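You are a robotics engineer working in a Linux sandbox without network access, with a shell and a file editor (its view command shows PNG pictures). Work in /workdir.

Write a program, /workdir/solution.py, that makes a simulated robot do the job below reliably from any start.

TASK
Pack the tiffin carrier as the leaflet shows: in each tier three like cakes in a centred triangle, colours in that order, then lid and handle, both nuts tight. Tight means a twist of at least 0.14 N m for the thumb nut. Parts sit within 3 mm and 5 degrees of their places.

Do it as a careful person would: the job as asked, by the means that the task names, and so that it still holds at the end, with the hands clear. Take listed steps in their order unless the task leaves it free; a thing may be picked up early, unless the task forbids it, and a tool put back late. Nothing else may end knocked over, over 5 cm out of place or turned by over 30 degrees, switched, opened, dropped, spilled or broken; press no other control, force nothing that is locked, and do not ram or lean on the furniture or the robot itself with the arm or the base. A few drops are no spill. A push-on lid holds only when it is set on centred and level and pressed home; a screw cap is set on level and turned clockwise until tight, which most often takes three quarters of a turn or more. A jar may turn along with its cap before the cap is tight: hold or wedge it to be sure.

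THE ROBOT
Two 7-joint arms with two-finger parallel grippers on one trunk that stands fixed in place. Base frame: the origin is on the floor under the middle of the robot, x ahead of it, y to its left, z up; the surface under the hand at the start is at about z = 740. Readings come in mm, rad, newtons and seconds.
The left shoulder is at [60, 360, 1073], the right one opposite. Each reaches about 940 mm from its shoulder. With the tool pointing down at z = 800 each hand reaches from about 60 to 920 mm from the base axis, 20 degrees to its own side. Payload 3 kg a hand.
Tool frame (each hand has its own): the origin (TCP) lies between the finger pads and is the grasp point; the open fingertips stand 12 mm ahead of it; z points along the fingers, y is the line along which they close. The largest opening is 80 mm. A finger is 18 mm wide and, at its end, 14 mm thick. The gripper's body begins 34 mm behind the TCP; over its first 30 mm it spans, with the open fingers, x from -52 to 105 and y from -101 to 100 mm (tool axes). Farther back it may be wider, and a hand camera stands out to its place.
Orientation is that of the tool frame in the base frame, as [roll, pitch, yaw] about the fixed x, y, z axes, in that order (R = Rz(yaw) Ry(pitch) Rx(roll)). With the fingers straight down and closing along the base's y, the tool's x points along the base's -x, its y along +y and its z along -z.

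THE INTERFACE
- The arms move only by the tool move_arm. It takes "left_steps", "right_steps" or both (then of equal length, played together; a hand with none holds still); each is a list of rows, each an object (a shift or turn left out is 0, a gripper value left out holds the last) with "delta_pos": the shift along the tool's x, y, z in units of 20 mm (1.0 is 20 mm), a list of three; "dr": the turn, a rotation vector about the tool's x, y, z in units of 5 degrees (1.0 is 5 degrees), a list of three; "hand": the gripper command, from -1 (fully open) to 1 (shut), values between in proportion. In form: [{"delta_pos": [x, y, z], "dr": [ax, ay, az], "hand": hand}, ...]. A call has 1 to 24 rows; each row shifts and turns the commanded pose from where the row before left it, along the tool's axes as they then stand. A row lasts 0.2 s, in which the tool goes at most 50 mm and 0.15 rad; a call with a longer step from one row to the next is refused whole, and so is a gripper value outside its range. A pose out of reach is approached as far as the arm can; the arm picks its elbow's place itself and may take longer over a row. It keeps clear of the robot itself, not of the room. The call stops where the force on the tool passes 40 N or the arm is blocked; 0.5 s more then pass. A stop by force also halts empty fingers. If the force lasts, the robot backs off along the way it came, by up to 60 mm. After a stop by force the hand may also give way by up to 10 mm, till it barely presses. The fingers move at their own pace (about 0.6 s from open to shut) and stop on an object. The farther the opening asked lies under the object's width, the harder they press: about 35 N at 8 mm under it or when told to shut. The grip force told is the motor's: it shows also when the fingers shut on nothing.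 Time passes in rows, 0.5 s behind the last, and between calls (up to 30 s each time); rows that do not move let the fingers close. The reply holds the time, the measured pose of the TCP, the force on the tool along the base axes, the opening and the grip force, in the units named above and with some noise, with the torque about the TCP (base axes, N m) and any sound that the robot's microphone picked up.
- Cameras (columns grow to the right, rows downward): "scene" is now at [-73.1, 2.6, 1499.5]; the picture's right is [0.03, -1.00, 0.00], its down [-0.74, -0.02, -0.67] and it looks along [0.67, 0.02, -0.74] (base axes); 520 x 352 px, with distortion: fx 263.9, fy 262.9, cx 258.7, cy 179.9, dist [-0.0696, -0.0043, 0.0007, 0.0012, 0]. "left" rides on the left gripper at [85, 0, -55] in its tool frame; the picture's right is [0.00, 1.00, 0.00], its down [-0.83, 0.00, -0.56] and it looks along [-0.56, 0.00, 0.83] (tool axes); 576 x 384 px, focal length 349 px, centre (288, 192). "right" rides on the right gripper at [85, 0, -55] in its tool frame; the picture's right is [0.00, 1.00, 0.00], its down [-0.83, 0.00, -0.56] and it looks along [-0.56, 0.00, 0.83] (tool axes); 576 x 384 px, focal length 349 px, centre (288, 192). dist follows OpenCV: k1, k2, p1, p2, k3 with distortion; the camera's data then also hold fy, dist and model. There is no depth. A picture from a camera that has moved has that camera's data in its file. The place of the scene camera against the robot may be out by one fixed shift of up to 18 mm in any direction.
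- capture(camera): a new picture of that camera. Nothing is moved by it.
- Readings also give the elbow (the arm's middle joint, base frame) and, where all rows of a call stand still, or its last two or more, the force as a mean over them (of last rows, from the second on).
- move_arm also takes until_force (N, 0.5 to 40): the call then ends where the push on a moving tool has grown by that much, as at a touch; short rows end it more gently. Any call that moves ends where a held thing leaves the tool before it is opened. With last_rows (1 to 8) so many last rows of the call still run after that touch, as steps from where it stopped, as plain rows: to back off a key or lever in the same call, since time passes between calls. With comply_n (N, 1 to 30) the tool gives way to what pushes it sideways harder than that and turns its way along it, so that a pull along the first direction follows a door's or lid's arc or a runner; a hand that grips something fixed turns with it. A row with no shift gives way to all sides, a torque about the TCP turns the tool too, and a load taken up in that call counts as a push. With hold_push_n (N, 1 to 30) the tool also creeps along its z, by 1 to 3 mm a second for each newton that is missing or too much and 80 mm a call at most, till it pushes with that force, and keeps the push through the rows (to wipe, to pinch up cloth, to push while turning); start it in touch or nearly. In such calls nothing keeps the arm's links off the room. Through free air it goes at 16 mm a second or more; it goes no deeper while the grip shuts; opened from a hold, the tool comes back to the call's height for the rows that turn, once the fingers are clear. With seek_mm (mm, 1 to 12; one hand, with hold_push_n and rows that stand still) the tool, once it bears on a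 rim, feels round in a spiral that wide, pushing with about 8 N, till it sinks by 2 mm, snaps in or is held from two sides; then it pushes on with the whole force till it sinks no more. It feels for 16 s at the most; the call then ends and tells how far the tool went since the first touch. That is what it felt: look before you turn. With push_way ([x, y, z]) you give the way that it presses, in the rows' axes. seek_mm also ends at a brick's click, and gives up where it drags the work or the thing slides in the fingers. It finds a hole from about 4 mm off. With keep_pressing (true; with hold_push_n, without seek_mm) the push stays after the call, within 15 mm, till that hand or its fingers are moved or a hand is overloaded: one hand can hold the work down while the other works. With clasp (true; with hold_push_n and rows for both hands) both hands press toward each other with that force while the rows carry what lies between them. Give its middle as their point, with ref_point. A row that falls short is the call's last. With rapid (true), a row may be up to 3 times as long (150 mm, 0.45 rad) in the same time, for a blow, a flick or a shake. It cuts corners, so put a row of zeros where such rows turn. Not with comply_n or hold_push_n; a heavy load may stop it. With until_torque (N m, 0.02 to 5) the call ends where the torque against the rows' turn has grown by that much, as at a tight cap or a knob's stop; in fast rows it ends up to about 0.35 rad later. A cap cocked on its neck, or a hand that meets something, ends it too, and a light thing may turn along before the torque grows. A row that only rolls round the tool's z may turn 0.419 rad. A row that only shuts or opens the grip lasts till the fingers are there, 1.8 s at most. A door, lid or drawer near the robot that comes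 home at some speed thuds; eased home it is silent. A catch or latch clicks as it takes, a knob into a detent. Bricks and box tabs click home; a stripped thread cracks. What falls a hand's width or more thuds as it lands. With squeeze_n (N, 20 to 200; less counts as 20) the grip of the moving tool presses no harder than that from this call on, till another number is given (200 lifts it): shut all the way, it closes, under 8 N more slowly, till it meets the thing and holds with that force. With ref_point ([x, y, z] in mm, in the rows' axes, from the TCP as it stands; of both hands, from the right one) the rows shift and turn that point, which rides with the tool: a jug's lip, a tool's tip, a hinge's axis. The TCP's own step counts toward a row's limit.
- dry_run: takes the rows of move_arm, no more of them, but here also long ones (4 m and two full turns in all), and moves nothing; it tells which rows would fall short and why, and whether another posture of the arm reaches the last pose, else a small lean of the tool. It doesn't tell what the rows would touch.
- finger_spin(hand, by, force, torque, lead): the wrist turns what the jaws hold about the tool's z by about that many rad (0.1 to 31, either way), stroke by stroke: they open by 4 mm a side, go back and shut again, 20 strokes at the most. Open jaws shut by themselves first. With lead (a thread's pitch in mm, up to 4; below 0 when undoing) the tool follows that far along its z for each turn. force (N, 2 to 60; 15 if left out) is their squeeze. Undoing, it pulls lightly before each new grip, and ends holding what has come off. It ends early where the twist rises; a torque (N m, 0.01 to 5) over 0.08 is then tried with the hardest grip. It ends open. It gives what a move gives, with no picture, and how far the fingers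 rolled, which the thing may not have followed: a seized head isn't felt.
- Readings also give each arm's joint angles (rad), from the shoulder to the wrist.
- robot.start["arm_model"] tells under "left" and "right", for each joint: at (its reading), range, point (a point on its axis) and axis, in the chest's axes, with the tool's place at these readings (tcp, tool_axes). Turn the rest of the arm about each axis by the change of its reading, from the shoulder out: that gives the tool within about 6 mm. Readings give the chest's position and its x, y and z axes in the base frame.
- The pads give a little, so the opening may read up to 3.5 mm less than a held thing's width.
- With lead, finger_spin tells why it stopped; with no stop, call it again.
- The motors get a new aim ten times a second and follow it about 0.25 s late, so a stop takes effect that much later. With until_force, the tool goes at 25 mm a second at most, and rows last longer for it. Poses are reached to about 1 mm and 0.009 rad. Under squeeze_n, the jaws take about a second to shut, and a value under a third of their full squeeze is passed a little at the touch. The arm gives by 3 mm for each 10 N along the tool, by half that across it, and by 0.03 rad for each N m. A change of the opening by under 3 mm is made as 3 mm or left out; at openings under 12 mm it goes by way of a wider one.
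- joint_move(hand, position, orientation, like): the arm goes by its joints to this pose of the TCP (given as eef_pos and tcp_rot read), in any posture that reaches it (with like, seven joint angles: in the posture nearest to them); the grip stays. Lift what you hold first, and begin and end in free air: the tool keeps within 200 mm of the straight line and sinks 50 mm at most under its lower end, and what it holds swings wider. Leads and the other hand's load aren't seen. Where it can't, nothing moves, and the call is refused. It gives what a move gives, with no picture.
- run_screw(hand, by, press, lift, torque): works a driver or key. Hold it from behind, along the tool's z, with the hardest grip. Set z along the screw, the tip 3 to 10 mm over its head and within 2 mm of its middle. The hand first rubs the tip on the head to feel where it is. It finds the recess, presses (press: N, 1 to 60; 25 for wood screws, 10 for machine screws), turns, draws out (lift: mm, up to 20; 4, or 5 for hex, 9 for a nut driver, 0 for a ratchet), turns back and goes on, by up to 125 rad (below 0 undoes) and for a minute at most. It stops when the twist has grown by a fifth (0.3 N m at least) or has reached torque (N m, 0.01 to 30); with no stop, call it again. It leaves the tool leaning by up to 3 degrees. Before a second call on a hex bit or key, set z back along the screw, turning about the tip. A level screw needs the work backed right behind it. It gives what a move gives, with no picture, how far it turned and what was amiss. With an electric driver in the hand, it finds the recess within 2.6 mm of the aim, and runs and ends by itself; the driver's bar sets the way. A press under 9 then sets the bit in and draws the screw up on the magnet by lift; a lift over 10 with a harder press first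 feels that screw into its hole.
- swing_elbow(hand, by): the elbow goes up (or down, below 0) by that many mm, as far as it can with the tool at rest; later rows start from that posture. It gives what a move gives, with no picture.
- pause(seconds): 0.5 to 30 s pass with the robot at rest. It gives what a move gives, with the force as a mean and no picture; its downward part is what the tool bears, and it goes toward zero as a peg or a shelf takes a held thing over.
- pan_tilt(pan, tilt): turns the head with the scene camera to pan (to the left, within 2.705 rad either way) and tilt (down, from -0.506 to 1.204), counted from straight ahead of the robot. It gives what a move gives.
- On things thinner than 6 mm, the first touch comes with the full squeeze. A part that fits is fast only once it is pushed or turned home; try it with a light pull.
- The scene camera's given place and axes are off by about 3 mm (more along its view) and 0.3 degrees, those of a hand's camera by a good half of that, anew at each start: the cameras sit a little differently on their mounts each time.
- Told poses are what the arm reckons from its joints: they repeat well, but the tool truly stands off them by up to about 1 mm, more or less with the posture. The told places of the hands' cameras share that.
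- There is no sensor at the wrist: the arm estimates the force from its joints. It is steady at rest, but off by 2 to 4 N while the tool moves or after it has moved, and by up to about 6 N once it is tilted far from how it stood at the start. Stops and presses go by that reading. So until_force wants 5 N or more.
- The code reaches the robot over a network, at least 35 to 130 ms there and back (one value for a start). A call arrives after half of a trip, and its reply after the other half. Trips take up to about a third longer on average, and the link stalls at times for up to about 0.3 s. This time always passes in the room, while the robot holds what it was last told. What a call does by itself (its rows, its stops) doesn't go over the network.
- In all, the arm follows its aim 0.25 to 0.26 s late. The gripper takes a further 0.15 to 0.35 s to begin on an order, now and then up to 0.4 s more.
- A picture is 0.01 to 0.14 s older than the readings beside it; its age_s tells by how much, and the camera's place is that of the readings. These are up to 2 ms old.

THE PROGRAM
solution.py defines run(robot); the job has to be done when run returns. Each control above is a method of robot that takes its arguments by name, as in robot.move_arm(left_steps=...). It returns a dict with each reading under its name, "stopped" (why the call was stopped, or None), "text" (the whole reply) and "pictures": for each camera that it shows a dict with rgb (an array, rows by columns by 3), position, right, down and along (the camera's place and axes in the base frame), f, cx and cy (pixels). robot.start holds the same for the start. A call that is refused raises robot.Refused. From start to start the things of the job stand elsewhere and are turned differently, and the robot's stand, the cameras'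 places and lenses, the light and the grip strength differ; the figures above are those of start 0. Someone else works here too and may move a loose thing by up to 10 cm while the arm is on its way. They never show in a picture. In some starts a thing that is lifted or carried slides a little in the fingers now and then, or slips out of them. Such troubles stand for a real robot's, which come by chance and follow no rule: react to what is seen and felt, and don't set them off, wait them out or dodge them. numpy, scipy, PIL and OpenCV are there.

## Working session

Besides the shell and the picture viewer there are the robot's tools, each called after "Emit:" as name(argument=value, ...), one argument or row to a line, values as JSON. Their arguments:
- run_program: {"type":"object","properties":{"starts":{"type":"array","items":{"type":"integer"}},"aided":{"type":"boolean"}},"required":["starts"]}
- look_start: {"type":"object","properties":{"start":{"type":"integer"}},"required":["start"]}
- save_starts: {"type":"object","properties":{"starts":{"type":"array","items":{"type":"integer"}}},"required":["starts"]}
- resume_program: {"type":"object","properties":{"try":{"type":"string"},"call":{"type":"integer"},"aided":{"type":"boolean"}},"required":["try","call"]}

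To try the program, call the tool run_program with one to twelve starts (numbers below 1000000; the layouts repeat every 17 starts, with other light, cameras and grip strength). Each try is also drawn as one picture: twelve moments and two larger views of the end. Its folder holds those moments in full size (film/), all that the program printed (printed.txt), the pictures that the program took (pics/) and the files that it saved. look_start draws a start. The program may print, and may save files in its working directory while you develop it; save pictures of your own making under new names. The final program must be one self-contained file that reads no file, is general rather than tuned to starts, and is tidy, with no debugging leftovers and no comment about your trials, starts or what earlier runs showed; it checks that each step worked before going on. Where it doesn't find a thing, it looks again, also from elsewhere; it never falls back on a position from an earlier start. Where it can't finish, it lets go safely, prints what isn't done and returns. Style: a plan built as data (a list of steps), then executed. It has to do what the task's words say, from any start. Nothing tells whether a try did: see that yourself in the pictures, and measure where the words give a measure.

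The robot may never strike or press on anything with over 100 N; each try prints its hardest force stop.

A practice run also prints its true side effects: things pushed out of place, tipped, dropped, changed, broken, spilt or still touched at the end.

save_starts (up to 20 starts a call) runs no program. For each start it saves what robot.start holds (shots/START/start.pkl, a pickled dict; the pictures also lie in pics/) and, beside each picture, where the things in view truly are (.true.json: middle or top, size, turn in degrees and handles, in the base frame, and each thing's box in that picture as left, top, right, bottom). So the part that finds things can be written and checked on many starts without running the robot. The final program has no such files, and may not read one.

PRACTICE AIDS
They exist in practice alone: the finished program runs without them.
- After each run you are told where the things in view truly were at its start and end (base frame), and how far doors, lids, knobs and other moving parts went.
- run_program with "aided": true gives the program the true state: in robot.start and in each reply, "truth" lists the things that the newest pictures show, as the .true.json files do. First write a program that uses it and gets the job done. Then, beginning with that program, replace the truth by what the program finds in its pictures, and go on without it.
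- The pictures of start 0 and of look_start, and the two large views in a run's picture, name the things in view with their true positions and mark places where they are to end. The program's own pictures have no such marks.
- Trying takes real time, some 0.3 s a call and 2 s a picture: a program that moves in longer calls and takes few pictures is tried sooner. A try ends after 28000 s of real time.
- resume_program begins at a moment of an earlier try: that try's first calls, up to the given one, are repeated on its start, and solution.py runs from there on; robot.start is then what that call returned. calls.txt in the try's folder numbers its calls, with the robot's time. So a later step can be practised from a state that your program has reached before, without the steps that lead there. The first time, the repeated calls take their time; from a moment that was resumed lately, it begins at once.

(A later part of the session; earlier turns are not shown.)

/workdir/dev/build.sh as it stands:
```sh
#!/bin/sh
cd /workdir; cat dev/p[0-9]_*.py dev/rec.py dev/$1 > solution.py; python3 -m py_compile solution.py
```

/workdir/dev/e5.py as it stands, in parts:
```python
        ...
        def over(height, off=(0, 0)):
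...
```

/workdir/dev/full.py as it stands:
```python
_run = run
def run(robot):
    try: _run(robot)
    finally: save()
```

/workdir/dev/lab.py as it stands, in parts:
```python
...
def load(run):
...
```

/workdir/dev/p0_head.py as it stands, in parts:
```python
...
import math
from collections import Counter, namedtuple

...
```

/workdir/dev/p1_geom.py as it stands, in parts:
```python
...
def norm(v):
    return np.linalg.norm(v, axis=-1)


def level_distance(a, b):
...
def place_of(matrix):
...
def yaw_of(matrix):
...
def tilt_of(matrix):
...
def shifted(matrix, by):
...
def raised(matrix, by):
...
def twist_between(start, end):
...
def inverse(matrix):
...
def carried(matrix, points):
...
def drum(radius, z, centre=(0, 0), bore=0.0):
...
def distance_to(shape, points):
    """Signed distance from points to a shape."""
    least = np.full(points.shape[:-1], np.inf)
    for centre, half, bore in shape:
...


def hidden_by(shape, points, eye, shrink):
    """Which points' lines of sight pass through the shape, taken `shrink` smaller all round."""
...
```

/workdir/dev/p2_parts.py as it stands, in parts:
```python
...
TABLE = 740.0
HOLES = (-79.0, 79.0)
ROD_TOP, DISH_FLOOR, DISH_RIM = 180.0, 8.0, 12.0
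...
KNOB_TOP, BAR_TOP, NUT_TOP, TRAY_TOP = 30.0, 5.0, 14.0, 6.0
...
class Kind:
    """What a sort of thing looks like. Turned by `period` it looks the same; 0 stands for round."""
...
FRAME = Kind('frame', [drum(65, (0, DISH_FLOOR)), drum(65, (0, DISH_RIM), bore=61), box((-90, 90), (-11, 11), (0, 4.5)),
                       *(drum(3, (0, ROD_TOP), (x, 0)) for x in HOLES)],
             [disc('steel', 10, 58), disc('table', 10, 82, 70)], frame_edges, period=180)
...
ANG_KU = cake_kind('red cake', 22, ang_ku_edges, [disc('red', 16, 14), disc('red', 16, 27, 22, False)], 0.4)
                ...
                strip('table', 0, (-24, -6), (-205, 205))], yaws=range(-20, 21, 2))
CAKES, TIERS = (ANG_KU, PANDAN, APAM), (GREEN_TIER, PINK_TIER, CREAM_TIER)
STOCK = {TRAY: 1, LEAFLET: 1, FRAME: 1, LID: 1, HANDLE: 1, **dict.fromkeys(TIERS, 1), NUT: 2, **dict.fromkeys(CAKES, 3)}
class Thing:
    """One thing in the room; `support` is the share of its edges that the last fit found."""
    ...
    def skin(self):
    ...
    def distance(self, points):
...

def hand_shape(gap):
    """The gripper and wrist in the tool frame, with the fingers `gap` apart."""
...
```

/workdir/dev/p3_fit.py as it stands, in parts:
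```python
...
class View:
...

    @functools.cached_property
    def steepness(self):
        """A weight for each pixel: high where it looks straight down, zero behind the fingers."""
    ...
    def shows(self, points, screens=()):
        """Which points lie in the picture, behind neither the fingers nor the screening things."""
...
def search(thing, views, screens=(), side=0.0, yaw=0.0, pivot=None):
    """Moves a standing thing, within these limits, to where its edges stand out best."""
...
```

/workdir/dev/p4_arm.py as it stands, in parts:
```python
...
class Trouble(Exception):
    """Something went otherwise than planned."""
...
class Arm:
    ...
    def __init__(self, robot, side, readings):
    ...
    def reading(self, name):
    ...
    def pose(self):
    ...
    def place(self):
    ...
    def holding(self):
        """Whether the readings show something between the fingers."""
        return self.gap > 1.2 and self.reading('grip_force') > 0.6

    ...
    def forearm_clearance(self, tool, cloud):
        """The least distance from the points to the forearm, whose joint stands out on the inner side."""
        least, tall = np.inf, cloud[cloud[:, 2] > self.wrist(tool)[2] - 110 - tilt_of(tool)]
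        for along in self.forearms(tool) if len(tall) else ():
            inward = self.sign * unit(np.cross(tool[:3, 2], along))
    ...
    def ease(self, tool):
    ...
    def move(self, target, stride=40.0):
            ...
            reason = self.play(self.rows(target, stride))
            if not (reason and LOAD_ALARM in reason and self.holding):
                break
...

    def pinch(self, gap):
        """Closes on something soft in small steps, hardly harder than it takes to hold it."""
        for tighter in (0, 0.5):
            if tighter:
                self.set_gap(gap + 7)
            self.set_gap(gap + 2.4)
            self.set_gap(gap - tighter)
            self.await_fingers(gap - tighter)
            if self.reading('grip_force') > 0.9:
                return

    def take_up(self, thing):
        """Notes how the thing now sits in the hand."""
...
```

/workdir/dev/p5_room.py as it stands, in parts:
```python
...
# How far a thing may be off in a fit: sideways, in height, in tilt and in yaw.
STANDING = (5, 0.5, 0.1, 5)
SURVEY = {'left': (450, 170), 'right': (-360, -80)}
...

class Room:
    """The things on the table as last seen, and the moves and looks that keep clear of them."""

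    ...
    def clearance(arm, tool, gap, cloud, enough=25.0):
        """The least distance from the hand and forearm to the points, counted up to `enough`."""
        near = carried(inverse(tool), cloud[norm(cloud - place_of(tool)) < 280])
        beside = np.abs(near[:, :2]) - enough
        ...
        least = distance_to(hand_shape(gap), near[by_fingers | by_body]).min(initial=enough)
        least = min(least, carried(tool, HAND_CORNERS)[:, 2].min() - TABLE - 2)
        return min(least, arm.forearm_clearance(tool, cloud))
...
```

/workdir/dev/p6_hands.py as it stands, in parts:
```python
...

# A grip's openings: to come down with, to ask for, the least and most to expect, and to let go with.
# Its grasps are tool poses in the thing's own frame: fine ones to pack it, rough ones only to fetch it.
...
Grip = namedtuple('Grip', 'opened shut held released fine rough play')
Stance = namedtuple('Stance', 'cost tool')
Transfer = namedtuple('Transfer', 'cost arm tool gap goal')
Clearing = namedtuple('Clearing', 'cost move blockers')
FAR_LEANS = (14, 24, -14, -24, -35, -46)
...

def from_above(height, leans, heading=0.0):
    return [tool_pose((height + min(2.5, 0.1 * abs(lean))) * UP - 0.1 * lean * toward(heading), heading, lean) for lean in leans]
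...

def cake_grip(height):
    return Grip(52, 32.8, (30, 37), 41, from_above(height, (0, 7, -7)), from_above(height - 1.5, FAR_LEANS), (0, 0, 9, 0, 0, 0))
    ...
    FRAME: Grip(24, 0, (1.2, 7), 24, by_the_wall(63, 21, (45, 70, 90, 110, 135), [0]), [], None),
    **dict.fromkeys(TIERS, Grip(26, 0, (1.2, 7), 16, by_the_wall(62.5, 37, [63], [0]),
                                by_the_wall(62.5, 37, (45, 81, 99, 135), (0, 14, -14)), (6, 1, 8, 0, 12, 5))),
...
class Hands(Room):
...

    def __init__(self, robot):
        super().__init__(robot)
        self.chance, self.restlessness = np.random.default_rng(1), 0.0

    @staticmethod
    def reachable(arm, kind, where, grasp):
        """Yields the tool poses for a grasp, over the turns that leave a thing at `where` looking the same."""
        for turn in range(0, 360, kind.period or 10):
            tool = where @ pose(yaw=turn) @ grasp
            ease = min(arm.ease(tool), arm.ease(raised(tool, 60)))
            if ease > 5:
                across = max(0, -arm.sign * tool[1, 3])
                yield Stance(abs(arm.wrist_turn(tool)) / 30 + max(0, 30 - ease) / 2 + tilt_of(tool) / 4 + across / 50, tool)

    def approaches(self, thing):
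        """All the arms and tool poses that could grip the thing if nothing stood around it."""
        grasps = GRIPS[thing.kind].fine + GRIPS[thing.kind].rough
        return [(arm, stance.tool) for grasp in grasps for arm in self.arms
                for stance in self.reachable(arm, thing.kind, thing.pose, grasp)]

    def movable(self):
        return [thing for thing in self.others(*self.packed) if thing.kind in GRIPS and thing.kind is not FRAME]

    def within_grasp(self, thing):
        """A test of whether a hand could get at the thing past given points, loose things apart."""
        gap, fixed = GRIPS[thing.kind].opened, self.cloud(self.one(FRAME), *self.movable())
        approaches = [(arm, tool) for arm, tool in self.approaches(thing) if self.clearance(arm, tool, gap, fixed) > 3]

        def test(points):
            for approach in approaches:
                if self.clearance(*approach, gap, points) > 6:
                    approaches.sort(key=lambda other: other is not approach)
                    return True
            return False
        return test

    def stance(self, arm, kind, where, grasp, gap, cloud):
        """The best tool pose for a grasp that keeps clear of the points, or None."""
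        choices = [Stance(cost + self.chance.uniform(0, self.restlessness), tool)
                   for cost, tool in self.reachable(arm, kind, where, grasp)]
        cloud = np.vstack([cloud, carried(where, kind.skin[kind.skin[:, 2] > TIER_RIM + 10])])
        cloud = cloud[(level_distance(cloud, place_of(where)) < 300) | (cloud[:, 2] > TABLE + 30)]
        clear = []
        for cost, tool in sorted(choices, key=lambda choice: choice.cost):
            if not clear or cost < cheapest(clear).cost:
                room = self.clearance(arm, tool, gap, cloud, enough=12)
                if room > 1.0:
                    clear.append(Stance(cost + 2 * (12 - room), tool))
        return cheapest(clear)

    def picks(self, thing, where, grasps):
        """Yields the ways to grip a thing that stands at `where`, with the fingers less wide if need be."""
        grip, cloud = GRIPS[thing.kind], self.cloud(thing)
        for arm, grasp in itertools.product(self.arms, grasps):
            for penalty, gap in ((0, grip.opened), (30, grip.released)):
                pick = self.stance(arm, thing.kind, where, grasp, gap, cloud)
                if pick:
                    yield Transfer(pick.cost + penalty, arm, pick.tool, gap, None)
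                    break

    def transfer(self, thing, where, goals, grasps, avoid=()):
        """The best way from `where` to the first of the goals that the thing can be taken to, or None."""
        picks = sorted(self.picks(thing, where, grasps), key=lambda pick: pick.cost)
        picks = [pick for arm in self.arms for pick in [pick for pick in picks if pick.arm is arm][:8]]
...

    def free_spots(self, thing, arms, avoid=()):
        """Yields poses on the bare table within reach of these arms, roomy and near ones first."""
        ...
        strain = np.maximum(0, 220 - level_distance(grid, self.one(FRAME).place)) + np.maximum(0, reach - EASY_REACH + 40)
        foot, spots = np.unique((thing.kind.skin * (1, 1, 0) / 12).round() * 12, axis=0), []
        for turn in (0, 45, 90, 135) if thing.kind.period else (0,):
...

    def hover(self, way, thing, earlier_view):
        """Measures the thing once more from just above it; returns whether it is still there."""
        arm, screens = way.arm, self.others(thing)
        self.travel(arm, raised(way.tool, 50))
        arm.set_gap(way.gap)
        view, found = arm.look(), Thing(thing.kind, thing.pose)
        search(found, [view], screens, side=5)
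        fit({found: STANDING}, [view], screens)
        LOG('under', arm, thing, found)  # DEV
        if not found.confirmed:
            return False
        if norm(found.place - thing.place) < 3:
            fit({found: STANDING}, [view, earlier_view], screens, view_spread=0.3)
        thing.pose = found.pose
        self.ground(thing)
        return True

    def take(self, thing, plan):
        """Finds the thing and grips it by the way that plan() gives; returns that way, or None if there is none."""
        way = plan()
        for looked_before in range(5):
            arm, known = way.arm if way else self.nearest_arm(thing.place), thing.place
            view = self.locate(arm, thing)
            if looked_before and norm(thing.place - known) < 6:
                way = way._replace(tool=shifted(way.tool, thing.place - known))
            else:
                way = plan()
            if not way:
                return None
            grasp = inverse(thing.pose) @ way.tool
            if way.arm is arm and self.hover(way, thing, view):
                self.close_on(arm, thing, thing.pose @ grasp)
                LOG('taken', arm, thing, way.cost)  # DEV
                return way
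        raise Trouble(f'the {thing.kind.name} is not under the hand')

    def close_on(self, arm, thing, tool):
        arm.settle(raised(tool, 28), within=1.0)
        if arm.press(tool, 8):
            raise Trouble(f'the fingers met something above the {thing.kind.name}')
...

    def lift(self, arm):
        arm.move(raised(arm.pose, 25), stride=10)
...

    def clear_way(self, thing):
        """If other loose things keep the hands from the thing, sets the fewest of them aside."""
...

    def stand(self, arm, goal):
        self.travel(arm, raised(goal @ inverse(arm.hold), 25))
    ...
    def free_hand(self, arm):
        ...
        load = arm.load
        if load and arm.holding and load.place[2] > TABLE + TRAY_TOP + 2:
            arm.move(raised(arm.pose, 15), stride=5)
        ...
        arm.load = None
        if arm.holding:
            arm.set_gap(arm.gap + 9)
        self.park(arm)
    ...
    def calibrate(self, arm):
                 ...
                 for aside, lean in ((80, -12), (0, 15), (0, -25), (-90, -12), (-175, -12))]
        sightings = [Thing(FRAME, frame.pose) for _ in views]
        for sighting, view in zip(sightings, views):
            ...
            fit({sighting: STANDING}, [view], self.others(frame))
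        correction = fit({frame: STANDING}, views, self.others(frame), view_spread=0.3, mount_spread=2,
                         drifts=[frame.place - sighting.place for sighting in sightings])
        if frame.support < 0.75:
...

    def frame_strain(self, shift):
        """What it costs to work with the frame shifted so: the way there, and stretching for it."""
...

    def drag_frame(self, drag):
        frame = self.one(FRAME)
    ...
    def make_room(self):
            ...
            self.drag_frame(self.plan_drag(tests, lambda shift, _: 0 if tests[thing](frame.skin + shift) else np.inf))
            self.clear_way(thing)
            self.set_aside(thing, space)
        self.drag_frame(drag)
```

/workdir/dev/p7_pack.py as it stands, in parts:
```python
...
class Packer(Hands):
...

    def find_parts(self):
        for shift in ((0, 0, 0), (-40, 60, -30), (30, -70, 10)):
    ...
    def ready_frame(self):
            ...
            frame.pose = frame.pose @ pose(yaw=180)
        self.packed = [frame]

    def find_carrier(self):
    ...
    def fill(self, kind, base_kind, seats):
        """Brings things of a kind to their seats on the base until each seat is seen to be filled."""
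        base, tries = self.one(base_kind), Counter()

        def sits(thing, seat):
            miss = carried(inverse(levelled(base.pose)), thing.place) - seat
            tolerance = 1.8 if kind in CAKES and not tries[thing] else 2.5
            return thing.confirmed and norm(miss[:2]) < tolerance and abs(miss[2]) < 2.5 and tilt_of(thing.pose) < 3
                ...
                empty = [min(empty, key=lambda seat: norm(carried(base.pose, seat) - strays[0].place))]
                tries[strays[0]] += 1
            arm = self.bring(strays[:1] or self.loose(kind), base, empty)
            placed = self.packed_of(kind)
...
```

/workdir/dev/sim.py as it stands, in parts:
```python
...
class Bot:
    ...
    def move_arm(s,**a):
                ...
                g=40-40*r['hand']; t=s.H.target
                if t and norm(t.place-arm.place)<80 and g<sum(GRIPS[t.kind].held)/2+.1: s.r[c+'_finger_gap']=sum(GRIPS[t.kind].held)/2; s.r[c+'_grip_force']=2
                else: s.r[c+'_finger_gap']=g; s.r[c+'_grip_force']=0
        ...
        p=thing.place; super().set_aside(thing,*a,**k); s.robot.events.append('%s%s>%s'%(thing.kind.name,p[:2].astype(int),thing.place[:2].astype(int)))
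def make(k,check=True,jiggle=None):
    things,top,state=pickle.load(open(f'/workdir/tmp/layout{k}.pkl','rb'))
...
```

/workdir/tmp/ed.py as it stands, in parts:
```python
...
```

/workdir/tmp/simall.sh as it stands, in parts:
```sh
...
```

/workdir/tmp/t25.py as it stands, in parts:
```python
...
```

```bash
cd /workdir && mkdir -p bak && cp -r dev bak/dev_1450 && cat > tmp/e.py <<'E'
exec(open('/workdir/tmp/ed.py').read())
# ---- parts
sub('p2_parts.py',"CAKES, TIERS = (ANG_KU","""CARRIER = Kind('carrier', [drum(65, (0, 145)), box((-91, 91), (-11, 11), (0, 4.5)), box((-37, 37), (-8, 8), (145, 208)),
                           *(drum(11, (0, ROD_TOP), (x, 0)) for x in HOLES)], [])
CAKES, TIERS = (ANG_KU""")
# ---- arm
sub('p4_arm.py',"self.reading('grip_force') > 0.6","self.reading('grip_force') > 0.5")
sub('p4_arm.py',"cloud[cloud[:, 2] > self.wrist(tool)[2] - 110 - tilt_of(tool)]","cloud[cloud[:, 2] > max(TABLE + 10, self.wrist(tool)[2] - 110 - tilt_of(tool))]")
sub('p4_arm.py',"LOAD_ALARM in reason and self.holding):","LOAD_ALARM in reason and self.gap > 1.2):")
between('p4_arm.py',"    def pinch(self, gap):","    def take_up",'''    def pinch(self, gap):
        """Closes on something soft by a slow ramp, within moving rows, which keeps the fingers from overshooting."""
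        for tighter in (0, 0.6):
            self.set_gap(gap + 8)
            self.play([{'hand': 1 - (gap - tighter + wider) / 40, 'delta_pos': [0, 0, 0.015 * (-1) ** row]}
                       for row, wider in enumerate((6, 5, 4, 3, 2, 1, 0, 0))])
            for _ in range(3):
                self.call('pause', seconds=0.5)
                if self.reading('grip_force') > 0.9:
                    return

''')
# ---- room
sub('p5_room.py','''class Room:
''','''def sighting(thing, view, screens, side=5.0):
    """A copy of the thing, fitted to one view."""
    found = Thing(thing.kind, thing.pose)
    search(found, [view], screens, side=side, yaw=2 * bool(thing.kind.period))
    fit({found: STANDING}, [view], screens)
    return found


class Room:
''')
open('/workdir/dev/p5_room.py','a').write('''
    def find_moved(self, view, *ignored):
        """Looks for the loose things that this view should show plainly and does not; returns them."""
        moved = [thing for thing in self.others(*self.packed, *ignored) if thing.kind.edges
                 and view.shows(thing.skin[::10], self.others(thing)).mean() > 0.85
                 and not sighting(thing, view, self.others(thing), side=7).confirmed]
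        for thing in moved:
            LOG('moved?', self.arms[0], thing)  # DEV
            self.locate(self.nearest_arm(thing.place), thing)
        return moved
''')
# ---- hands
f='p6_hands.py'
between(f,"Clearing = namedtuple","def from_above",'''Clearing = namedtuple('Clearing', 'cost aim blockers')
FAR_LEANS = (14, 24, -14, -24, -35, -46)
EASY_REACH, ROD_REACH, NUT_GRIP = 740.0, 770.0, 15.5


''')
between(f,"def cake_grip(height):","    **dict.fromkeys(TIERS",'''def by_a_rod(leans):
    return [shifted(tool, (HOLES[1], 0, 0)) for heading in (-90, 90) for tool in from_above(ROD_TOP - 26, leans, heading)]


def cake_grip(height):
    off_centre = [shifted(tool, (x, 0, 0)) for x in (-3, 3) for tool in from_above(height, [0])]
    fine, rough = from_above(height, (0, 7, -7)) + off_centre, from_above(height - 1.5, FAR_LEANS)
    return Grip(52, 33.1, (30, 37), 41, fine, rough, (0, 0, 9, 0, 0, 0))


GRIPS = {
    FRAME: Grip(34, 0, (1.5, 8), 34, by_a_rod([0]), by_a_rod((-24, -14, 14, 24)), None),
''')
sub(f,"        self.chance, self.restlessness = np.random.default_rng(1), 0.0\n","        self.chance, self.restlessness = np.random.default_rng(1), 0.0\n        self.site = Thing(CARRIER, pose())\n\n    def whim(self):\n        \"\"\"A small random cost after a setback, so that the same choice is not made over and over.\"\"\"\n        return self.chance.uniform(0, self.restlessness)\n")
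sub(f,'''            if ease > 5:
                across = max(0, -arm.sign * tool[1, 3])
                yield Stance(abs(arm.wrist_turn(tool)) / 30 + max(0, 30 - ease) / 2 + tilt_of(tool) / 4 + across / 50, tool)
''','''            if ease > 1:
                strain = abs(arm.wrist_turn(tool)) / 30 + max(0, 30 - ease) / 2 + max(0, 6 - ease) * 3
                yield Stance(strain + max(0, -arm.sign * tool[1, 3]) / 50 + tilt_of(tool) / 4 + 2 * norm(grasp[:2, 3]), tool)
''')
between(f,"    def approaches(self, thing):","    def stance(",'''    def approaches(self, thing):
        """All the arms and tool poses that could grip the thing if nothing stood around it."""
        grasps = GRIPS[thing.kind].fine + GRIPS[thing.kind].rough
        return [(arm, stance.tool) for grasp in grasps for arm in self.arms
                for stance in self.reachable(arm, thing.kind, thing.pose, grasp)]

    def movable(self, *ignored):
        return [thing for thing in self.others(*self.packed, *ignored) if thing.kind in GRIPS]

''')
sub(f,'''        choices = [Stance(cost + self.chance.uniform(0, self.restlessness), tool)
                   for cost, tool in self.reachable(arm, kind, where, grasp)]
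''','''        choices = [Stance(cost + self.whim(), tool) for cost, tool in self.reachable(arm, kind, where, grasp)]
''')
between(f,"    def free_spots(self","        foot, spots =",'''    def free_spots(self, thing, arms):
        """Yields poses on the bare table within reach of these arms, roomy and near ones first."""
        grid = np.array([(x, y, TABLE) for x in range(360, 860, 20) for y in range(-700, 701, 20)])
        reach = np.max([level_distance(grid, arm.shoulder) for arm in arms], 0)
        taken = cKDTree(np.vstack([self.cloud(thing), self.site.skin])[:, :2])
        inside = np.array([self.inside_table(spot) for spot in grid]) - thing.kind.radius
        strain = np.maximum(0, 220 - level_distance(grid, self.site.place)) + np.maximum(0, reach - EASY_REACH + 40)
''')
between(f,"    def hover(self","    def close_on",'''    def hover(self, way, thing, earlier_view):
        """Measures the thing once more from just above it; returns whether it is still there."""
        arm, screens = way.arm, self.others(thing)
        self.make_way_for(arm)
        self.travel(arm, raised(way.tool, 50))
        arm.set_gap(way.gap)
        view = arm.look()
        found = sighting(thing, view, screens)
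        LOG('under', arm, thing, found)  # DEV
        if not found.confirmed:
            return False
        if thing.kind in CAKES and level_distance(found.place, thing.place) < 5:
            fit({found: CAKE_FREE}, [view, earlier_view], screens, view_spread=0.15)
        elif norm(found.place - thing.place) < 3:
            fit({found: STANDING}, [view, earlier_view], screens, view_spread=0.3)
        thing.pose = found.pose
        self.ground(thing)
        return True

    def take(self, thing, plan):
        """Finds the thing and grips it by the way that plan() gives; returns that way, or None if there is none."""
        way = plan()
        for looked_before in range(5):
            arm, known = way.arm if way else self.nearest_arm(thing.place), thing.place
            view = self.locate(arm, thing)
            if self.find_moved(view, thing) or not looked_before or norm(thing.place - known) > 6:
                way = plan()
            else:
                way = way._replace(tool=shifted(way.tool, thing.place - known))
            if not way:
                return None
            grasp = inverse(thing.pose) @ way.tool
            if way.arm is arm and self.hover(way, thing, view):
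                self.close_on(arm, thing, thing.pose @ grasp)
                LOG('taken', arm, thing, way.cost)  # DEV
                return way
        raise Trouble(f'the {thing.kind.name} is not under the hand')

''')
between(f,"    @staticmethod\n    def check_grip","    def lift(",'''    @staticmethod
    def has_load(arm):
        """Whether the load is still in the hand; a cake may press so faintly that only a picture tells."""
        least, most = GRIPS[arm.load.kind].held
        if not least < arm.gap < most:
            return False
        return arm.holding or arm.load.kind in CAKES and sighting(arm.load, arm.look(), (), side=3).confirmed

    def check_grip(self, arm):
        if not self.has_load(arm):
            raise Trouble(f'the {arm.load.kind.name} is not in the hand')

''')
between(f,"    def clear_way(self","    def stand(",'''    def clear_way(self, thing, lanes):
        """If other loose things keep the hands from the thing, sets the fewest of them aside.

        `lanes` holds, for each thing that waits its turn, a measure of how well points keep out of the way to it.
        """
        near = self.movable(thing, *lanes)
        fixed, best = self.cloud(thing, *near), Clearing(np.inf, None, [])
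        for arm, tool in self.approaches(thing):
            lane = functools.partial(self.clearance, arm, tool, GRIPS[thing.kind].opened)
            if best.cost and lane(fixed) > 3:
                blockers = [other for other in near if lane(other.skin) < 4]
                cost = sum(other.kind.radius + 10 * self.whim() for other in blockers)
                best = cheapest([best, Clearing(cost and cost + 5 * max(0, 12 - arm.ease(tool)), lane, blockers)])
        for other in sorted(best.blockers, key=lambda other: other.place[0]):
            if best.aim(other.skin) < 4:
                self.set_aside(other, {**lanes, thing: best.aim})

    def set_aside(self, thing, lanes, suits=None):
        """Stands the thing on a free spot that suits the purpose, where the carrier will not hem it in."""
        def suitable(spot):
            clear = all(lane(carried(spot, thing.kind.skin)) > 12 for lane in lanes.values())
            return clear and (not suits or suits(spot))

        def spots():
            teams = [[arm] for arm in self.arms if any(pick.arm is arm for pick in self.picks(thing))] + [self.arms]
            for arms in teams:
                yield from itertools.islice(filter(suitable, self.free_spots(thing, arms)), 40)

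        self.clear_way(thing, lanes)
        self.carry(thing, spots, [self.site.skin])

    def carry(self, thing, spots, avoid=()):
        """Takes the thing to the first of the spots() that it can be taken to, having seen that it is bare."""
        def plan():
            return self.transfer(thing, thing.pose, spots(), avoid=avoid)

        way = plan()
        if way:
            self.find_moved(self.look_at(way.arm, place_of(way.goal), 380))
        way = self.take(thing, plan)
        if not way:
            raise Trouble(f'there is no way to fetch the {thing.kind.name}')
        self.lift(way.arm)
        self.stand(way.arm, way.goal)

''')
sub(f,"        if load and arm.holding and load.place[2] > TABLE + TRAY_TOP + 2:","        if load and load.place[2] > TABLE + TRAY_TOP + 2 and (arm.holding or self.has_load(arm)):")
sub(f,"        if arm.holding:\n            arm.set_gap(arm.gap + 9)","        if arm.holding or load and load.kind in CAKES:\n            arm.set_gap(arm.gap + 9)")
between(f,"        sightings = [Thing(FRAME","        correction =",'''        sightings = [sighting(frame, view, self.others(frame), side=10) for view in views]
''')
sub(f,"drifts=[frame.place - sighting.place for sighting in sightings]","drifts=[frame.place - seen.place for seen in sightings]")
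between(f,"    def frame_strain(self",None,'''    def within_grasp(self, thing):
        """A test of whether a hand could get at the thing past given points, other loose things apart."""
        gap, fixed, approaches = GRIPS[thing.kind].opened, self.cloud(*self.movable()), self.approaches(thing)

        def test(points):
            for approach in approaches:
                if self.clearance(*approach, gap, points) > 8 and self.clearance(*approach, gap, fixed) > 3:
                    approaches.sort(key=lambda other: other is not approach)
                    return True
            return False
        return test

    def strain_at(self, site):
        """What it costs to work with the frame there: the way to it, and stretching for it."""
        centre, *rods = carried(site, [(x, 0, 0) for x in (0, *HOLES)])
        near, far = sorted(level_distance(centre, arm.shoulder) for arm in self.arms)
        rod = max(min(level_distance(rod, arm.shoulder) for arm in self.arms) for rod in rods)
        way = norm(twist_between(self.one(FRAME).pose, site) * (1, 1, 1, 0, 0, 60))
        return 80 * (way > 1) + 0.3 * way + 8 * max(0, far - EASY_REACH) + 15 * max(0, rod - ROD_REACH, near - EASY_REACH)

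    def crowding(self, site):
        """The things that stand too near a carrier at this site."""
        frame = self.one(FRAME)
        return [thing for thing in self.others(frame) if site.distance(thing.skin).min()
                < (20 if thing.kind in GRIPS else 8) * (norm(site.place - frame.place) > 1 or thing.kind in GRIPS)]

    def choose_site(self):
        """The best place for the carrier, with the things that would be in its way or hemmed in by it."""
        frame, best = self.one(FRAME), Clearing(np.inf, None, [])
        tests = {thing: self.within_grasp(thing) for thing in self.movable(frame)}
        burden = {thing: 100 if test(frame.skin) else 300 for thing, test in tests.items()}
        tests = {thing: test for thing, test in tests.items() if test(frame.skin[:0])}
        sites = [frame.pose] + [pose((x, y, frame.place[2]), yaw_of(frame.pose) + turn) for turn in (0, 45, 90, 135)
                                for x in range(480, 761, 20) for y in range(-160, 221, 20) if self.inside_table((x, y)) > 110]
        for strain, where in sorted(((self.strain_at(where) + 10 * self.whim(), where) for where in sites), key=lambda s: s[0]):
            if strain >= best.cost:
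                break
            site = Thing(CARRIER, where)
            blockers = self.crowding(site)
            if strain + sum(burden.get(thing, np.inf) for thing in blockers) < best.cost:
                blockers += [thing for thing, test in tests.items() if thing not in blockers and not test(site.skin)]
                best = cheapest([best, Clearing(strain + sum(burden[thing] for thing in blockers), site, blockers)])
        return best

    def make_room(self):
        """Stands the frame where both hands can work on it, first fetching what the carrier would hem in."""
        frame, (_, self.site, blockers) = self.one(FRAME), self.choose_site()
        for thing in sorted(blockers, key=lambda thing: thing.place[0]):
            if thing in self.crowding(self.site) or not self.within_grasp(thing)(self.site.skin):
                self.set_aside(thing, {})
        if norm(twist_between(frame.pose, self.site.pose) * (1, 1, 1, 0, 0, 60)) > 10:
            self.clear_way(frame, {})
            self.carry(frame, lambda: [] if self.crowding(self.site) else [self.site.pose])
            self.locate(self.nearest_arm(frame.place), frame)
''')
between(f,"    def picks(self","        for arm, grasp in itertools.product",'''    def picks(self, thing, where, grasps):
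        """Yields the ways to grip a thing that stands at `where`, with the fingers less wide if need be."""
        grip, cloud = GRIPS[thing.kind], self.cloud(thing)
''')
sub(f,'''            teams = [[arm] for arm in self.arms if any(pick.arm is arm for pick in self.picks(thing))] + [self.arms]
            for arms in teams:
''','''            pickers = {pick.arm for pick in self.picks(thing, thing.pose, GRIPS[thing.kind].grasps)}
            for arms in [[arm] for arm in self.arms if arm in pickers] + [self.arms]:
''')
sub(f,"self.transfer(thing, thing.pose, spots(), avoid=avoid)","self.transfer(thing, thing.pose, spots(), GRIPS[thing.kind].grasps, avoid)")
sub(f,'''        grasps = GRIPS[thing.kind].fine + GRIPS[thing.kind].rough
        return [(arm, stance.tool) for grasp in grasps for arm''','''        return [(arm, stance.tool) for grasp in GRIPS[thing.kind].grasps for arm''')
between(f,"# A grip's openings","Stance = named",'''class Grip(namedtuple('Grip', 'opened shut held released fine rough play')):
    """How a kind of thing is gripped.

    The openings: to come down with, to ask for, the least and most to expect, and to let go with.
    The grasps, as tool poses in the thing's own frame: fine ones to pack it, rough ones only to fetch it.
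    The play: how far the thing may slide and turn in the fingers, along and about the tool's axes.
    """

    @property
    def grasps(self):
        return self.fine + self.rough


''')
sub('p5_room.py',"STANDING = (5, 0.5, 0.1, 5)","STANDING, CAKE_FREE = (5, 0.5, 0.1, 5), (5, 2, 0.1, 1)")
f='p7_pack.py'
sub(f,'''            self.clear_way(thing)
            if not direct_way(thing, seat):
                self.set_aside(thing, suits=''','''            self.clear_way(thing, {})
            if not direct_way(thing, seat):
                self.set_aside(thing, {}, suits=''')
sub(f,"        self.packed = [frame]\n","        self.packed, self.site = [frame], Thing(CARRIER, frame.pose)\n")
sub(f,"        base, tries = self.one(base_kind), Counter()\n","        base = self.one(base_kind)\n")
sub(f,"tolerance = 1.8 if kind in CAKES and not tries[thing] else 2.5","tolerance = 2.7 if thing in self.retaken else 2.2")
sub(f,"                tries[strays[0]] += 1\n","                self.retaken.add(strays[0])\n")
sub(f,'''    def find_parts(self):''','''    def __init__(self, robot):
        super().__init__(robot)
        self.retaken = set()

    def find_parts(self):''')
sub('p0_head.py',"from collections import Counter, namedtuple","from collections import namedtuple")
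E
python3 tmp/e.py && python3 - <<'E'
exec(open('/workdir/tmp/ed.py').read())
between('sim.py',"    def drag_frame","def make(",'''    def find_moved(s,view,*i): return []
    def carry(s,thing,*a,**k):
        p=thing.place; super().carry(thing,*a,**k); s.robot.events.append('%s%s>%s'%(thing.kind.name.replace(' ','_'),p[:2].astype(int),thing.place[:2].astype(int)))
''')
sub('sim.py',"norm(t.place-arm.place)<80","norm(t.place-arm.place)<(190 if t.kind is FRAME else 80)")
E
sh dev/build.sh full.py; OMP_NUM_THREADS=1 timeout 550 python3 tmp/t25.py "[3]"
```

```text
3 ok 1107s cpu 208s (99, '') handle[614  94]>[640 459] frame[760  90]>[639 619] green_cake[871  22]>[739 200] thumb_nut[896 168]>[820 200] frame[639 619]>[659  60] red_cake[540 -92]>[759 319] thumb_nut[820 200]>[759 260]
```

```bash
cd /workdir && OMP_NUM_THREADS=1 python3 -m cProfile -o tmp/prof tmp/t25.py "[8]" && python3 -c "
import pstats; pstats.Stats('/workdir/tmp/prof').sort_stats('cumtime').print_stats(38)" | cut -c1-150 | tail -42
```

```text
8 ok 936s cpu 168s (99, '') red_cake[796  64]>[740 199] yellow_cake[ 652 -165]>[719 199]

   ncalls  tottime  percall  cumtime  percall filename:lineno(function)
    388/1    0.007    0.000  168.450  168.450 {built-in method builtins.exec}
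        1    0.000    0.000  168.450  168.450 tmp/t25.py:1(<module>)
        8    0.001    0.000  164.106   20.513 /workdir/dev/p7_pack.py:207(fill)
       16    0.001    0.000  163.857   10.241 /workdir/dev/p7_pack.py:178(bring)
  106/100    0.024    0.000  152.174    1.522 /workdir/dev/p6_hands.py:112(transfer)
    30377   17.636    0.001  152.089    0.005 /workdir/dev/p5_room.py:87(clearance)
     2048    0.913    0.000  151.619    0.074 /workdir/dev/p6_hands.py:89(stance)
      100    0.020    0.000  104.395    1.044 /workdir/dev/p7_pack.py:182(way_from)
      102    0.000    0.000   97.161    0.953 /workdir/dev/p7_pack.py:185(direct_way)
      755    0.169    0.000   82.251    0.109 /workdir/dev/p6_hands.py:102(picks)
  2738988   71.586    0.000   71.586    0.000 {method 'reduce' of 'numpy.ufunc' objects}
       18    0.001    0.000   66.903    3.717 /workdir/dev/p6_hands.py:167(take)
587230/345925    0.251    0.000   60.588    0.000 {built-in method builtins.sorted}
        2    0.000    0.000   57.022   28.511 /workdir/dev/p6_hands.py:247(set_aside)
        2    0.000    0.000   56.434   28.217 <string>:51(carry)
        2    0.000    0.000   56.434   28.217 /workdir/dev/p6_hands.py:261(carry)
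        6    0.001    0.000   55.057    9.176 /workdir/dev/p6_hands.py:263(plan)
    32020   14.391    0.000   54.937    0.002 /workdir/dev/p1_geom.py:110(distance_to)
723813/470186    0.189    0.000   53.772    0.000 {built-in method builtins.min}
       50    0.000    0.000   53.563    1.071 /workdir/dev/p7_pack.py:188(<lambda>)
  1262601    0.924    0.000   42.955    0.000 /workdir/dev/p1_geom.py:11(norm)
    30377    7.769    0.000   37.653    0.001 /workdir/dev/p4_arm.py:73(forearm_clearance)
       12    0.001    0.000   29.417    2.451 /workdir/dev/p6_hands.py:253(spots)
       32    0.000    0.000   28.253    0.883 /workdir/dev/p7_pack.py:193(<lambda>)
   672460    0.271    0.000   25.928    0.000 {method 'max' of 'numpy.ndarray' objects}
    60756    0.064    0.000   13.082    0.000 {method 'all' of 'numpy.ndarray' objects}
      125    0.008    0.000   12.407    0.099 /workdir/dev/p5_room.py:98(travel)
      328    0.002    0.000   11.576    0.035 {built-in method builtins.all}
     3930    0.006    0.000   11.574    0.003 /workdir/dev/p5_room.py:116(<genexpr>)
     3652    0.122    0.000   11.568    0.003 /workdir/dev/p5_room.py:102(free)
    30377    0.203    0.000    8.332    0.000 /workdir/dev/p2_parts.py:220(hand_shape)
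    42652    0.409    0.000    7.726    0.000 /workdir/dev/p6_hands.py:71(reachable)
   577278    2.049    0.000    7.463    0.000 /workdir/dev/p1_geom.py:101(box)
        6    0.000    0.000    7.248    1.208 /workdir/dev/p6_hands.py:249(suitable)
```

```bash
cd /workdir && cat > tmp/e.py <<'E'
exec(open('/workdir/tmp/ed.py').read())
sub('p1_geom.py',"    return np.linalg.norm(v, axis=-1)","    return np.sqrt(np.einsum('...i,...i', v, v))")
between('p1_geom.py',"    least = np.full(points.shape[:-1], np.inf)","def hidden_by",'''    least, (x, y, z) = np.full(points.shape[:-1], np.inf), np.moveaxis(points, -1, 0)
    for centre, half, bore in shape:
        if bore is None:
            over = [np.abs(x - centre[0]) - half[0], np.abs(y - centre[1]) - half[1]]
        else:
            radial = np.hypot(x - centre[0], y - centre[1])
            over = [np.maximum(radial - half[0], bore - radial) if bore else radial - half[0]]
        over = np.array([*over, np.abs(z - centre[2]) - half[2]])
        least = np.minimum(least, np.sqrt((np.maximum(over, 0) ** 2).sum(0)) + np.minimum(over.max(0), 0))
    return least


''')
sub('p2_parts.py',"def hand_shape(gap):","@functools.cache\ndef hand_shape(gap):")
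between('p4_arm.py',"        least, tall = np.inf","        for along in self.forearms",'''        least, wrist = np.inf, self.wrist(tool)
        tall = cloud[(cloud[:, 2] > max(TABLE + 10, wrist[2] - 110 - tilt_of(tool))) & (cloud[:, 0] < wrist[0] + 200)]
''')
between('p5_room.py',"        near = carried(inverse(tool), cloud[","        least = min(least, carried(tool, HAND",'''        near = carried(inverse(tool), cloud)
        (x, y, z), beyond = np.abs(near.T) - enough, near[:, 2] - enough
        by_fingers = (x < 11) & (y < gap / 2 + 27) & (beyond < 12)
        by_body = (x < 110) & (y < 110) & (beyond < -34)
        near = near[(by_fingers | by_body) & (z < 260)]
        least = distance_to(hand_shape(gap), near).min(initial=enough) if len(near) else enough
''')
E
python3 tmp/e.py; OMP_NUM_THREADS=1 python3 -m cProfile -o tmp/prof tmp/t25.py "[8]" && python3 -c "
import pstats; pstats.Stats('/workdir/tmp/prof').sort_stats('tottime').print_stats(12)" | cut -c1-150 | tail -16; python3 -c "
exec(open('/workdir/dev/lab.py').read()); print({k.name:len(k.skin) for k in [*STOCK,CARRIER]})"
```

```text
8 ok 936s cpu 61s (99, '') red_cake[796  64]>[740 199] yellow_cake[ 652 -165]>[719 199]

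   ncalls  tottime  percall  cumtime  percall filename:lineno(function)
    27290   12.839    0.000   16.948    0.001 /workdir/dev/p1_geom.py:110(distance_to)
   356336    8.647    0.000    8.906    0.000 /workdir/dev/p1_geom.py:88(carried)
    30377    6.028    0.000   47.847    0.002 /workdir/dev/p5_room.py:87(clearance)
    30377    3.229    0.000   16.751    0.001 /workdir/dev/p4_arm.py:73(forearm_clearance)
  1278372    2.347    0.000    2.347    0.000 {method 'reduce' of 'numpy.ufunc' objects}
   167224    1.982    0.000    2.814    0.000 /workdir/dev/p1_geom.py:35(pose)
   282634    1.803    0.000    4.290    0.000 /workdir/dev/p4_arm.py:57(wrist)
   479846    1.654    0.000    1.654    0.000 {built-in method numpy._core._multiarray_umath.c_einsum}
   479846    1.313    0.000    3.389    0.000 /workdir/dev/p1_geom.py:11(norm)


{'tray': 1548, 'leaflet': 10020, 'frame': 3924, 'lid': 2708, 'handle': 1434, 'green tier': 4174, 'pink tier': 4174, 'cream tier': 4174, 'thumb nut': 152, 'red cake': 408, 'green cake': 408, 'yellow cake': 459, 'carrier': 2362}
```

```bash
cd /workdir && (echo "PLAN = PLAN[:2]"; cat dev/full.py) > dev/short.py && sh dev/build.sh short.py && (nohup sh tmp/simall.sh > tmp/simall.out 2>&1 &)
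```

```text
(no output)
```

Emit:
run_program(
  starts=[3,12],
  aided=true,
)

```text
start 3: the program ran to its end; ended at 643 s after 369 calls; force stops 0; side effects: none; picture: runs/051_start3/film.png
truly, at the start (base frame, mm): tiffin frame middle [761.0, 92.0, 830.0], turned -88.0 degrees; tiffin tier middle [811.0, 326.0, 763.0], turned 4.0 degrees; ang ku cake middle [525.0, -186.0, 751.0], turned -134.0 degrees; ang ku cake middle [540.0, -92.0, 754.0], turned 90.0 degrees; ang ku cake middle [609.0, -64.0, 757.0], turned 110.0 degrees; tiffin tier middle [850.0, -154.0, 763.0], turned -7.0 degrees; pandan cup cake middle [809.0, -271.0, 751.0], turned 151.0 degrees; pandan cup cake middle [872.0, 22.0, 751.0], turned -144.0 degrees; pandan cup cake middle [603.0, -175.0, 757.0], turned -107.0 degrees; tiffin tier middle [788.0, 557.0, 763.0], turned -101.0 degrees; apam cake middle [601.0, -343.0, 759.0], turned 25.0 degrees; apam cake middle [547.0, 71.0, 753.0], turned -128.0 degrees; apam cake middle [757.0, -377.0, 753.0], turned -94.0 degrees; tiffin lid middle [600.0, 304.0, 755.0], turned -79.0 degrees; tiffin handle middle [616.0, 95.0, 762.0], turned -88.0 degrees; thumb nut middle [898.0, 168.0, 747.0], turned 61.0 degrees
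truly, at the end (base frame, mm): tiffin frame middle [605.0, 492.0, 847.0], turned -160.0 degrees; tiffin tier middle [811.0, 326.0, 763.0], turned 4.0 degrees; ang ku cake middle [525.0, -186.0, 751.0], turned -134.0 degrees; ang ku cake middle [540.0, -92.0, 754.0], turned 90.0 degrees; ang ku cake middle [609.0, -64.0, 757.0], turned 110.0 degrees; tiffin tier middle [850.0, -154.0, 763.0], turned -7.0 degrees; pandan cup cake middle [809.0, -271.0, 751.0], turned 151.0 degrees; pandan cup cake middle [740.0, 201.0, 751.0], turned 146.0 degrees; pandan cup cake middle [603.0, -175.0, 757.0], turned -107.0 degrees; tiffin tier middle [788.0, 557.0, 763.0], turned -101.0 degrees; apam cake middle [601.0, -343.0, 759.0], turned 25.0 degrees; apam cake middle [547.0, 71.0, 753.0], turned -128.0 degrees; apam cake middle [757.0, -377.0, 753.0], turned -94.0 degrees; tiffin lid middle [600.0, 304.0, 755.0], turned -79.0 degrees; tiffin handle middle [606.0, 420.0, 751.0], turned -40.0 degrees; thumb nut middle [821.0, 200.0, 747.0], turned -8.0 degrees
stand the frame within reach: the left arm stopped short: stopped in row 7 (left hand): the held thing left the tool; the commanded pose is now the measured one
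stand the frame within reach: not found: frame, handle
stand the frame within reach: not found: frame, handle
stand the frame within reach: not found: frame, handle
stand the frame within reach: not found: frame, handle
Not done: stand the frame within reach

start 12: the program ran to its end; ended at 160 s after 93 calls; force stops 0; side effects: none; picture: runs/051_start12/film.png
truly, at the start (base frame, mm): tiffin frame middle [752.0, 35.0, 830.0], turned -162.0 degrees; tiffin tier middle [792.0, 254.0, 763.0], turned -85.0 degrees; ang ku cake middle [658.0, -476.0, 751.0], turned -21.0 degrees; ang ku cake middle [534.0, -199.0, 751.0], turned -67.0 degrees; ang ku cake middle [699.0, -309.0, 755.0], turned -39.0 degrees; tiffin tier middle [783.0, -165.0, 763.0], turned -84.0 degrees; pandan cup cake middle [822.0, -359.0, 751.0], turned -72.0 degrees; pandan cup cake middle [530.0, -294.0, 751.0], turned -82.0 degrees; pandan cup cake middle [736.0, -428.0, 751.0], turned -30.0 degrees; tiffin tier middle [750.0, 513.0, 763.0], turned -104.0 degrees; apam cake middle [494.0, -97.0, 753.0], turned 147.0 degrees; apam cake middle [596.0, -357.0, 759.0], turned -159.0 degrees; apam cake middle [675.0, -387.0, 759.0], turned 5.0 degrees; tiffin lid middle [610.0, 297.0, 755.0], turned -88.0 degrees; tiffin handle middle [591.0, 118.0, 762.0], turned -73.0 degrees; thumb nut middle [524.0, 404.0, 747.0], turned -82.0 degrees
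truly, at the end (base frame, mm): tiffin frame middle [676.0, 47.0, 830.0], turned -153.0 degrees; tiffin tier middle [792.0, 254.0, 763.0], turned -85.0 degrees; ang ku cake middle [658.0, -476.0, 751.0], turned -21.0 degrees; ang ku cake middle [534.0, -199.0, 751.0], turned -67.0 degrees; ang ku cake middle [699.0, -309.0, 755.0], turned -39.0 degrees; tiffin tier middle [783.0, -165.0, 763.0], turned -84.0 degrees; pandan cup cake middle [822.0, -359.0, 751.0], turned -72.0 degrees; pandan cup cake middle [530.0, -294.0, 751.0], turned -82.0 degrees; pandan cup cake middle [736.0, -428.0, 751.0], turned -30.0 degrees; tiffin tier middle [750.0, 513.0, 763.0], turned -104.0 degrees; apam cake middle [494.0, -97.0, 753.0], turned 147.0 degrees; apam cake middle [596.0, -357.0, 759.0], turned -159.0 degrees; apam cake middle [675.0, -387.0, 759.0], turned 5.0 degrees; tiffin lid middle [610.0, 297.0, 755.0], turned -88.0 degrees; tiffin handle middle [659.0, 399.0, 762.0], turned 153.0 degrees; thumb nut middle [524.0, 404.0, 747.0], turned -82.0 degrees
The carrier is packed.
```

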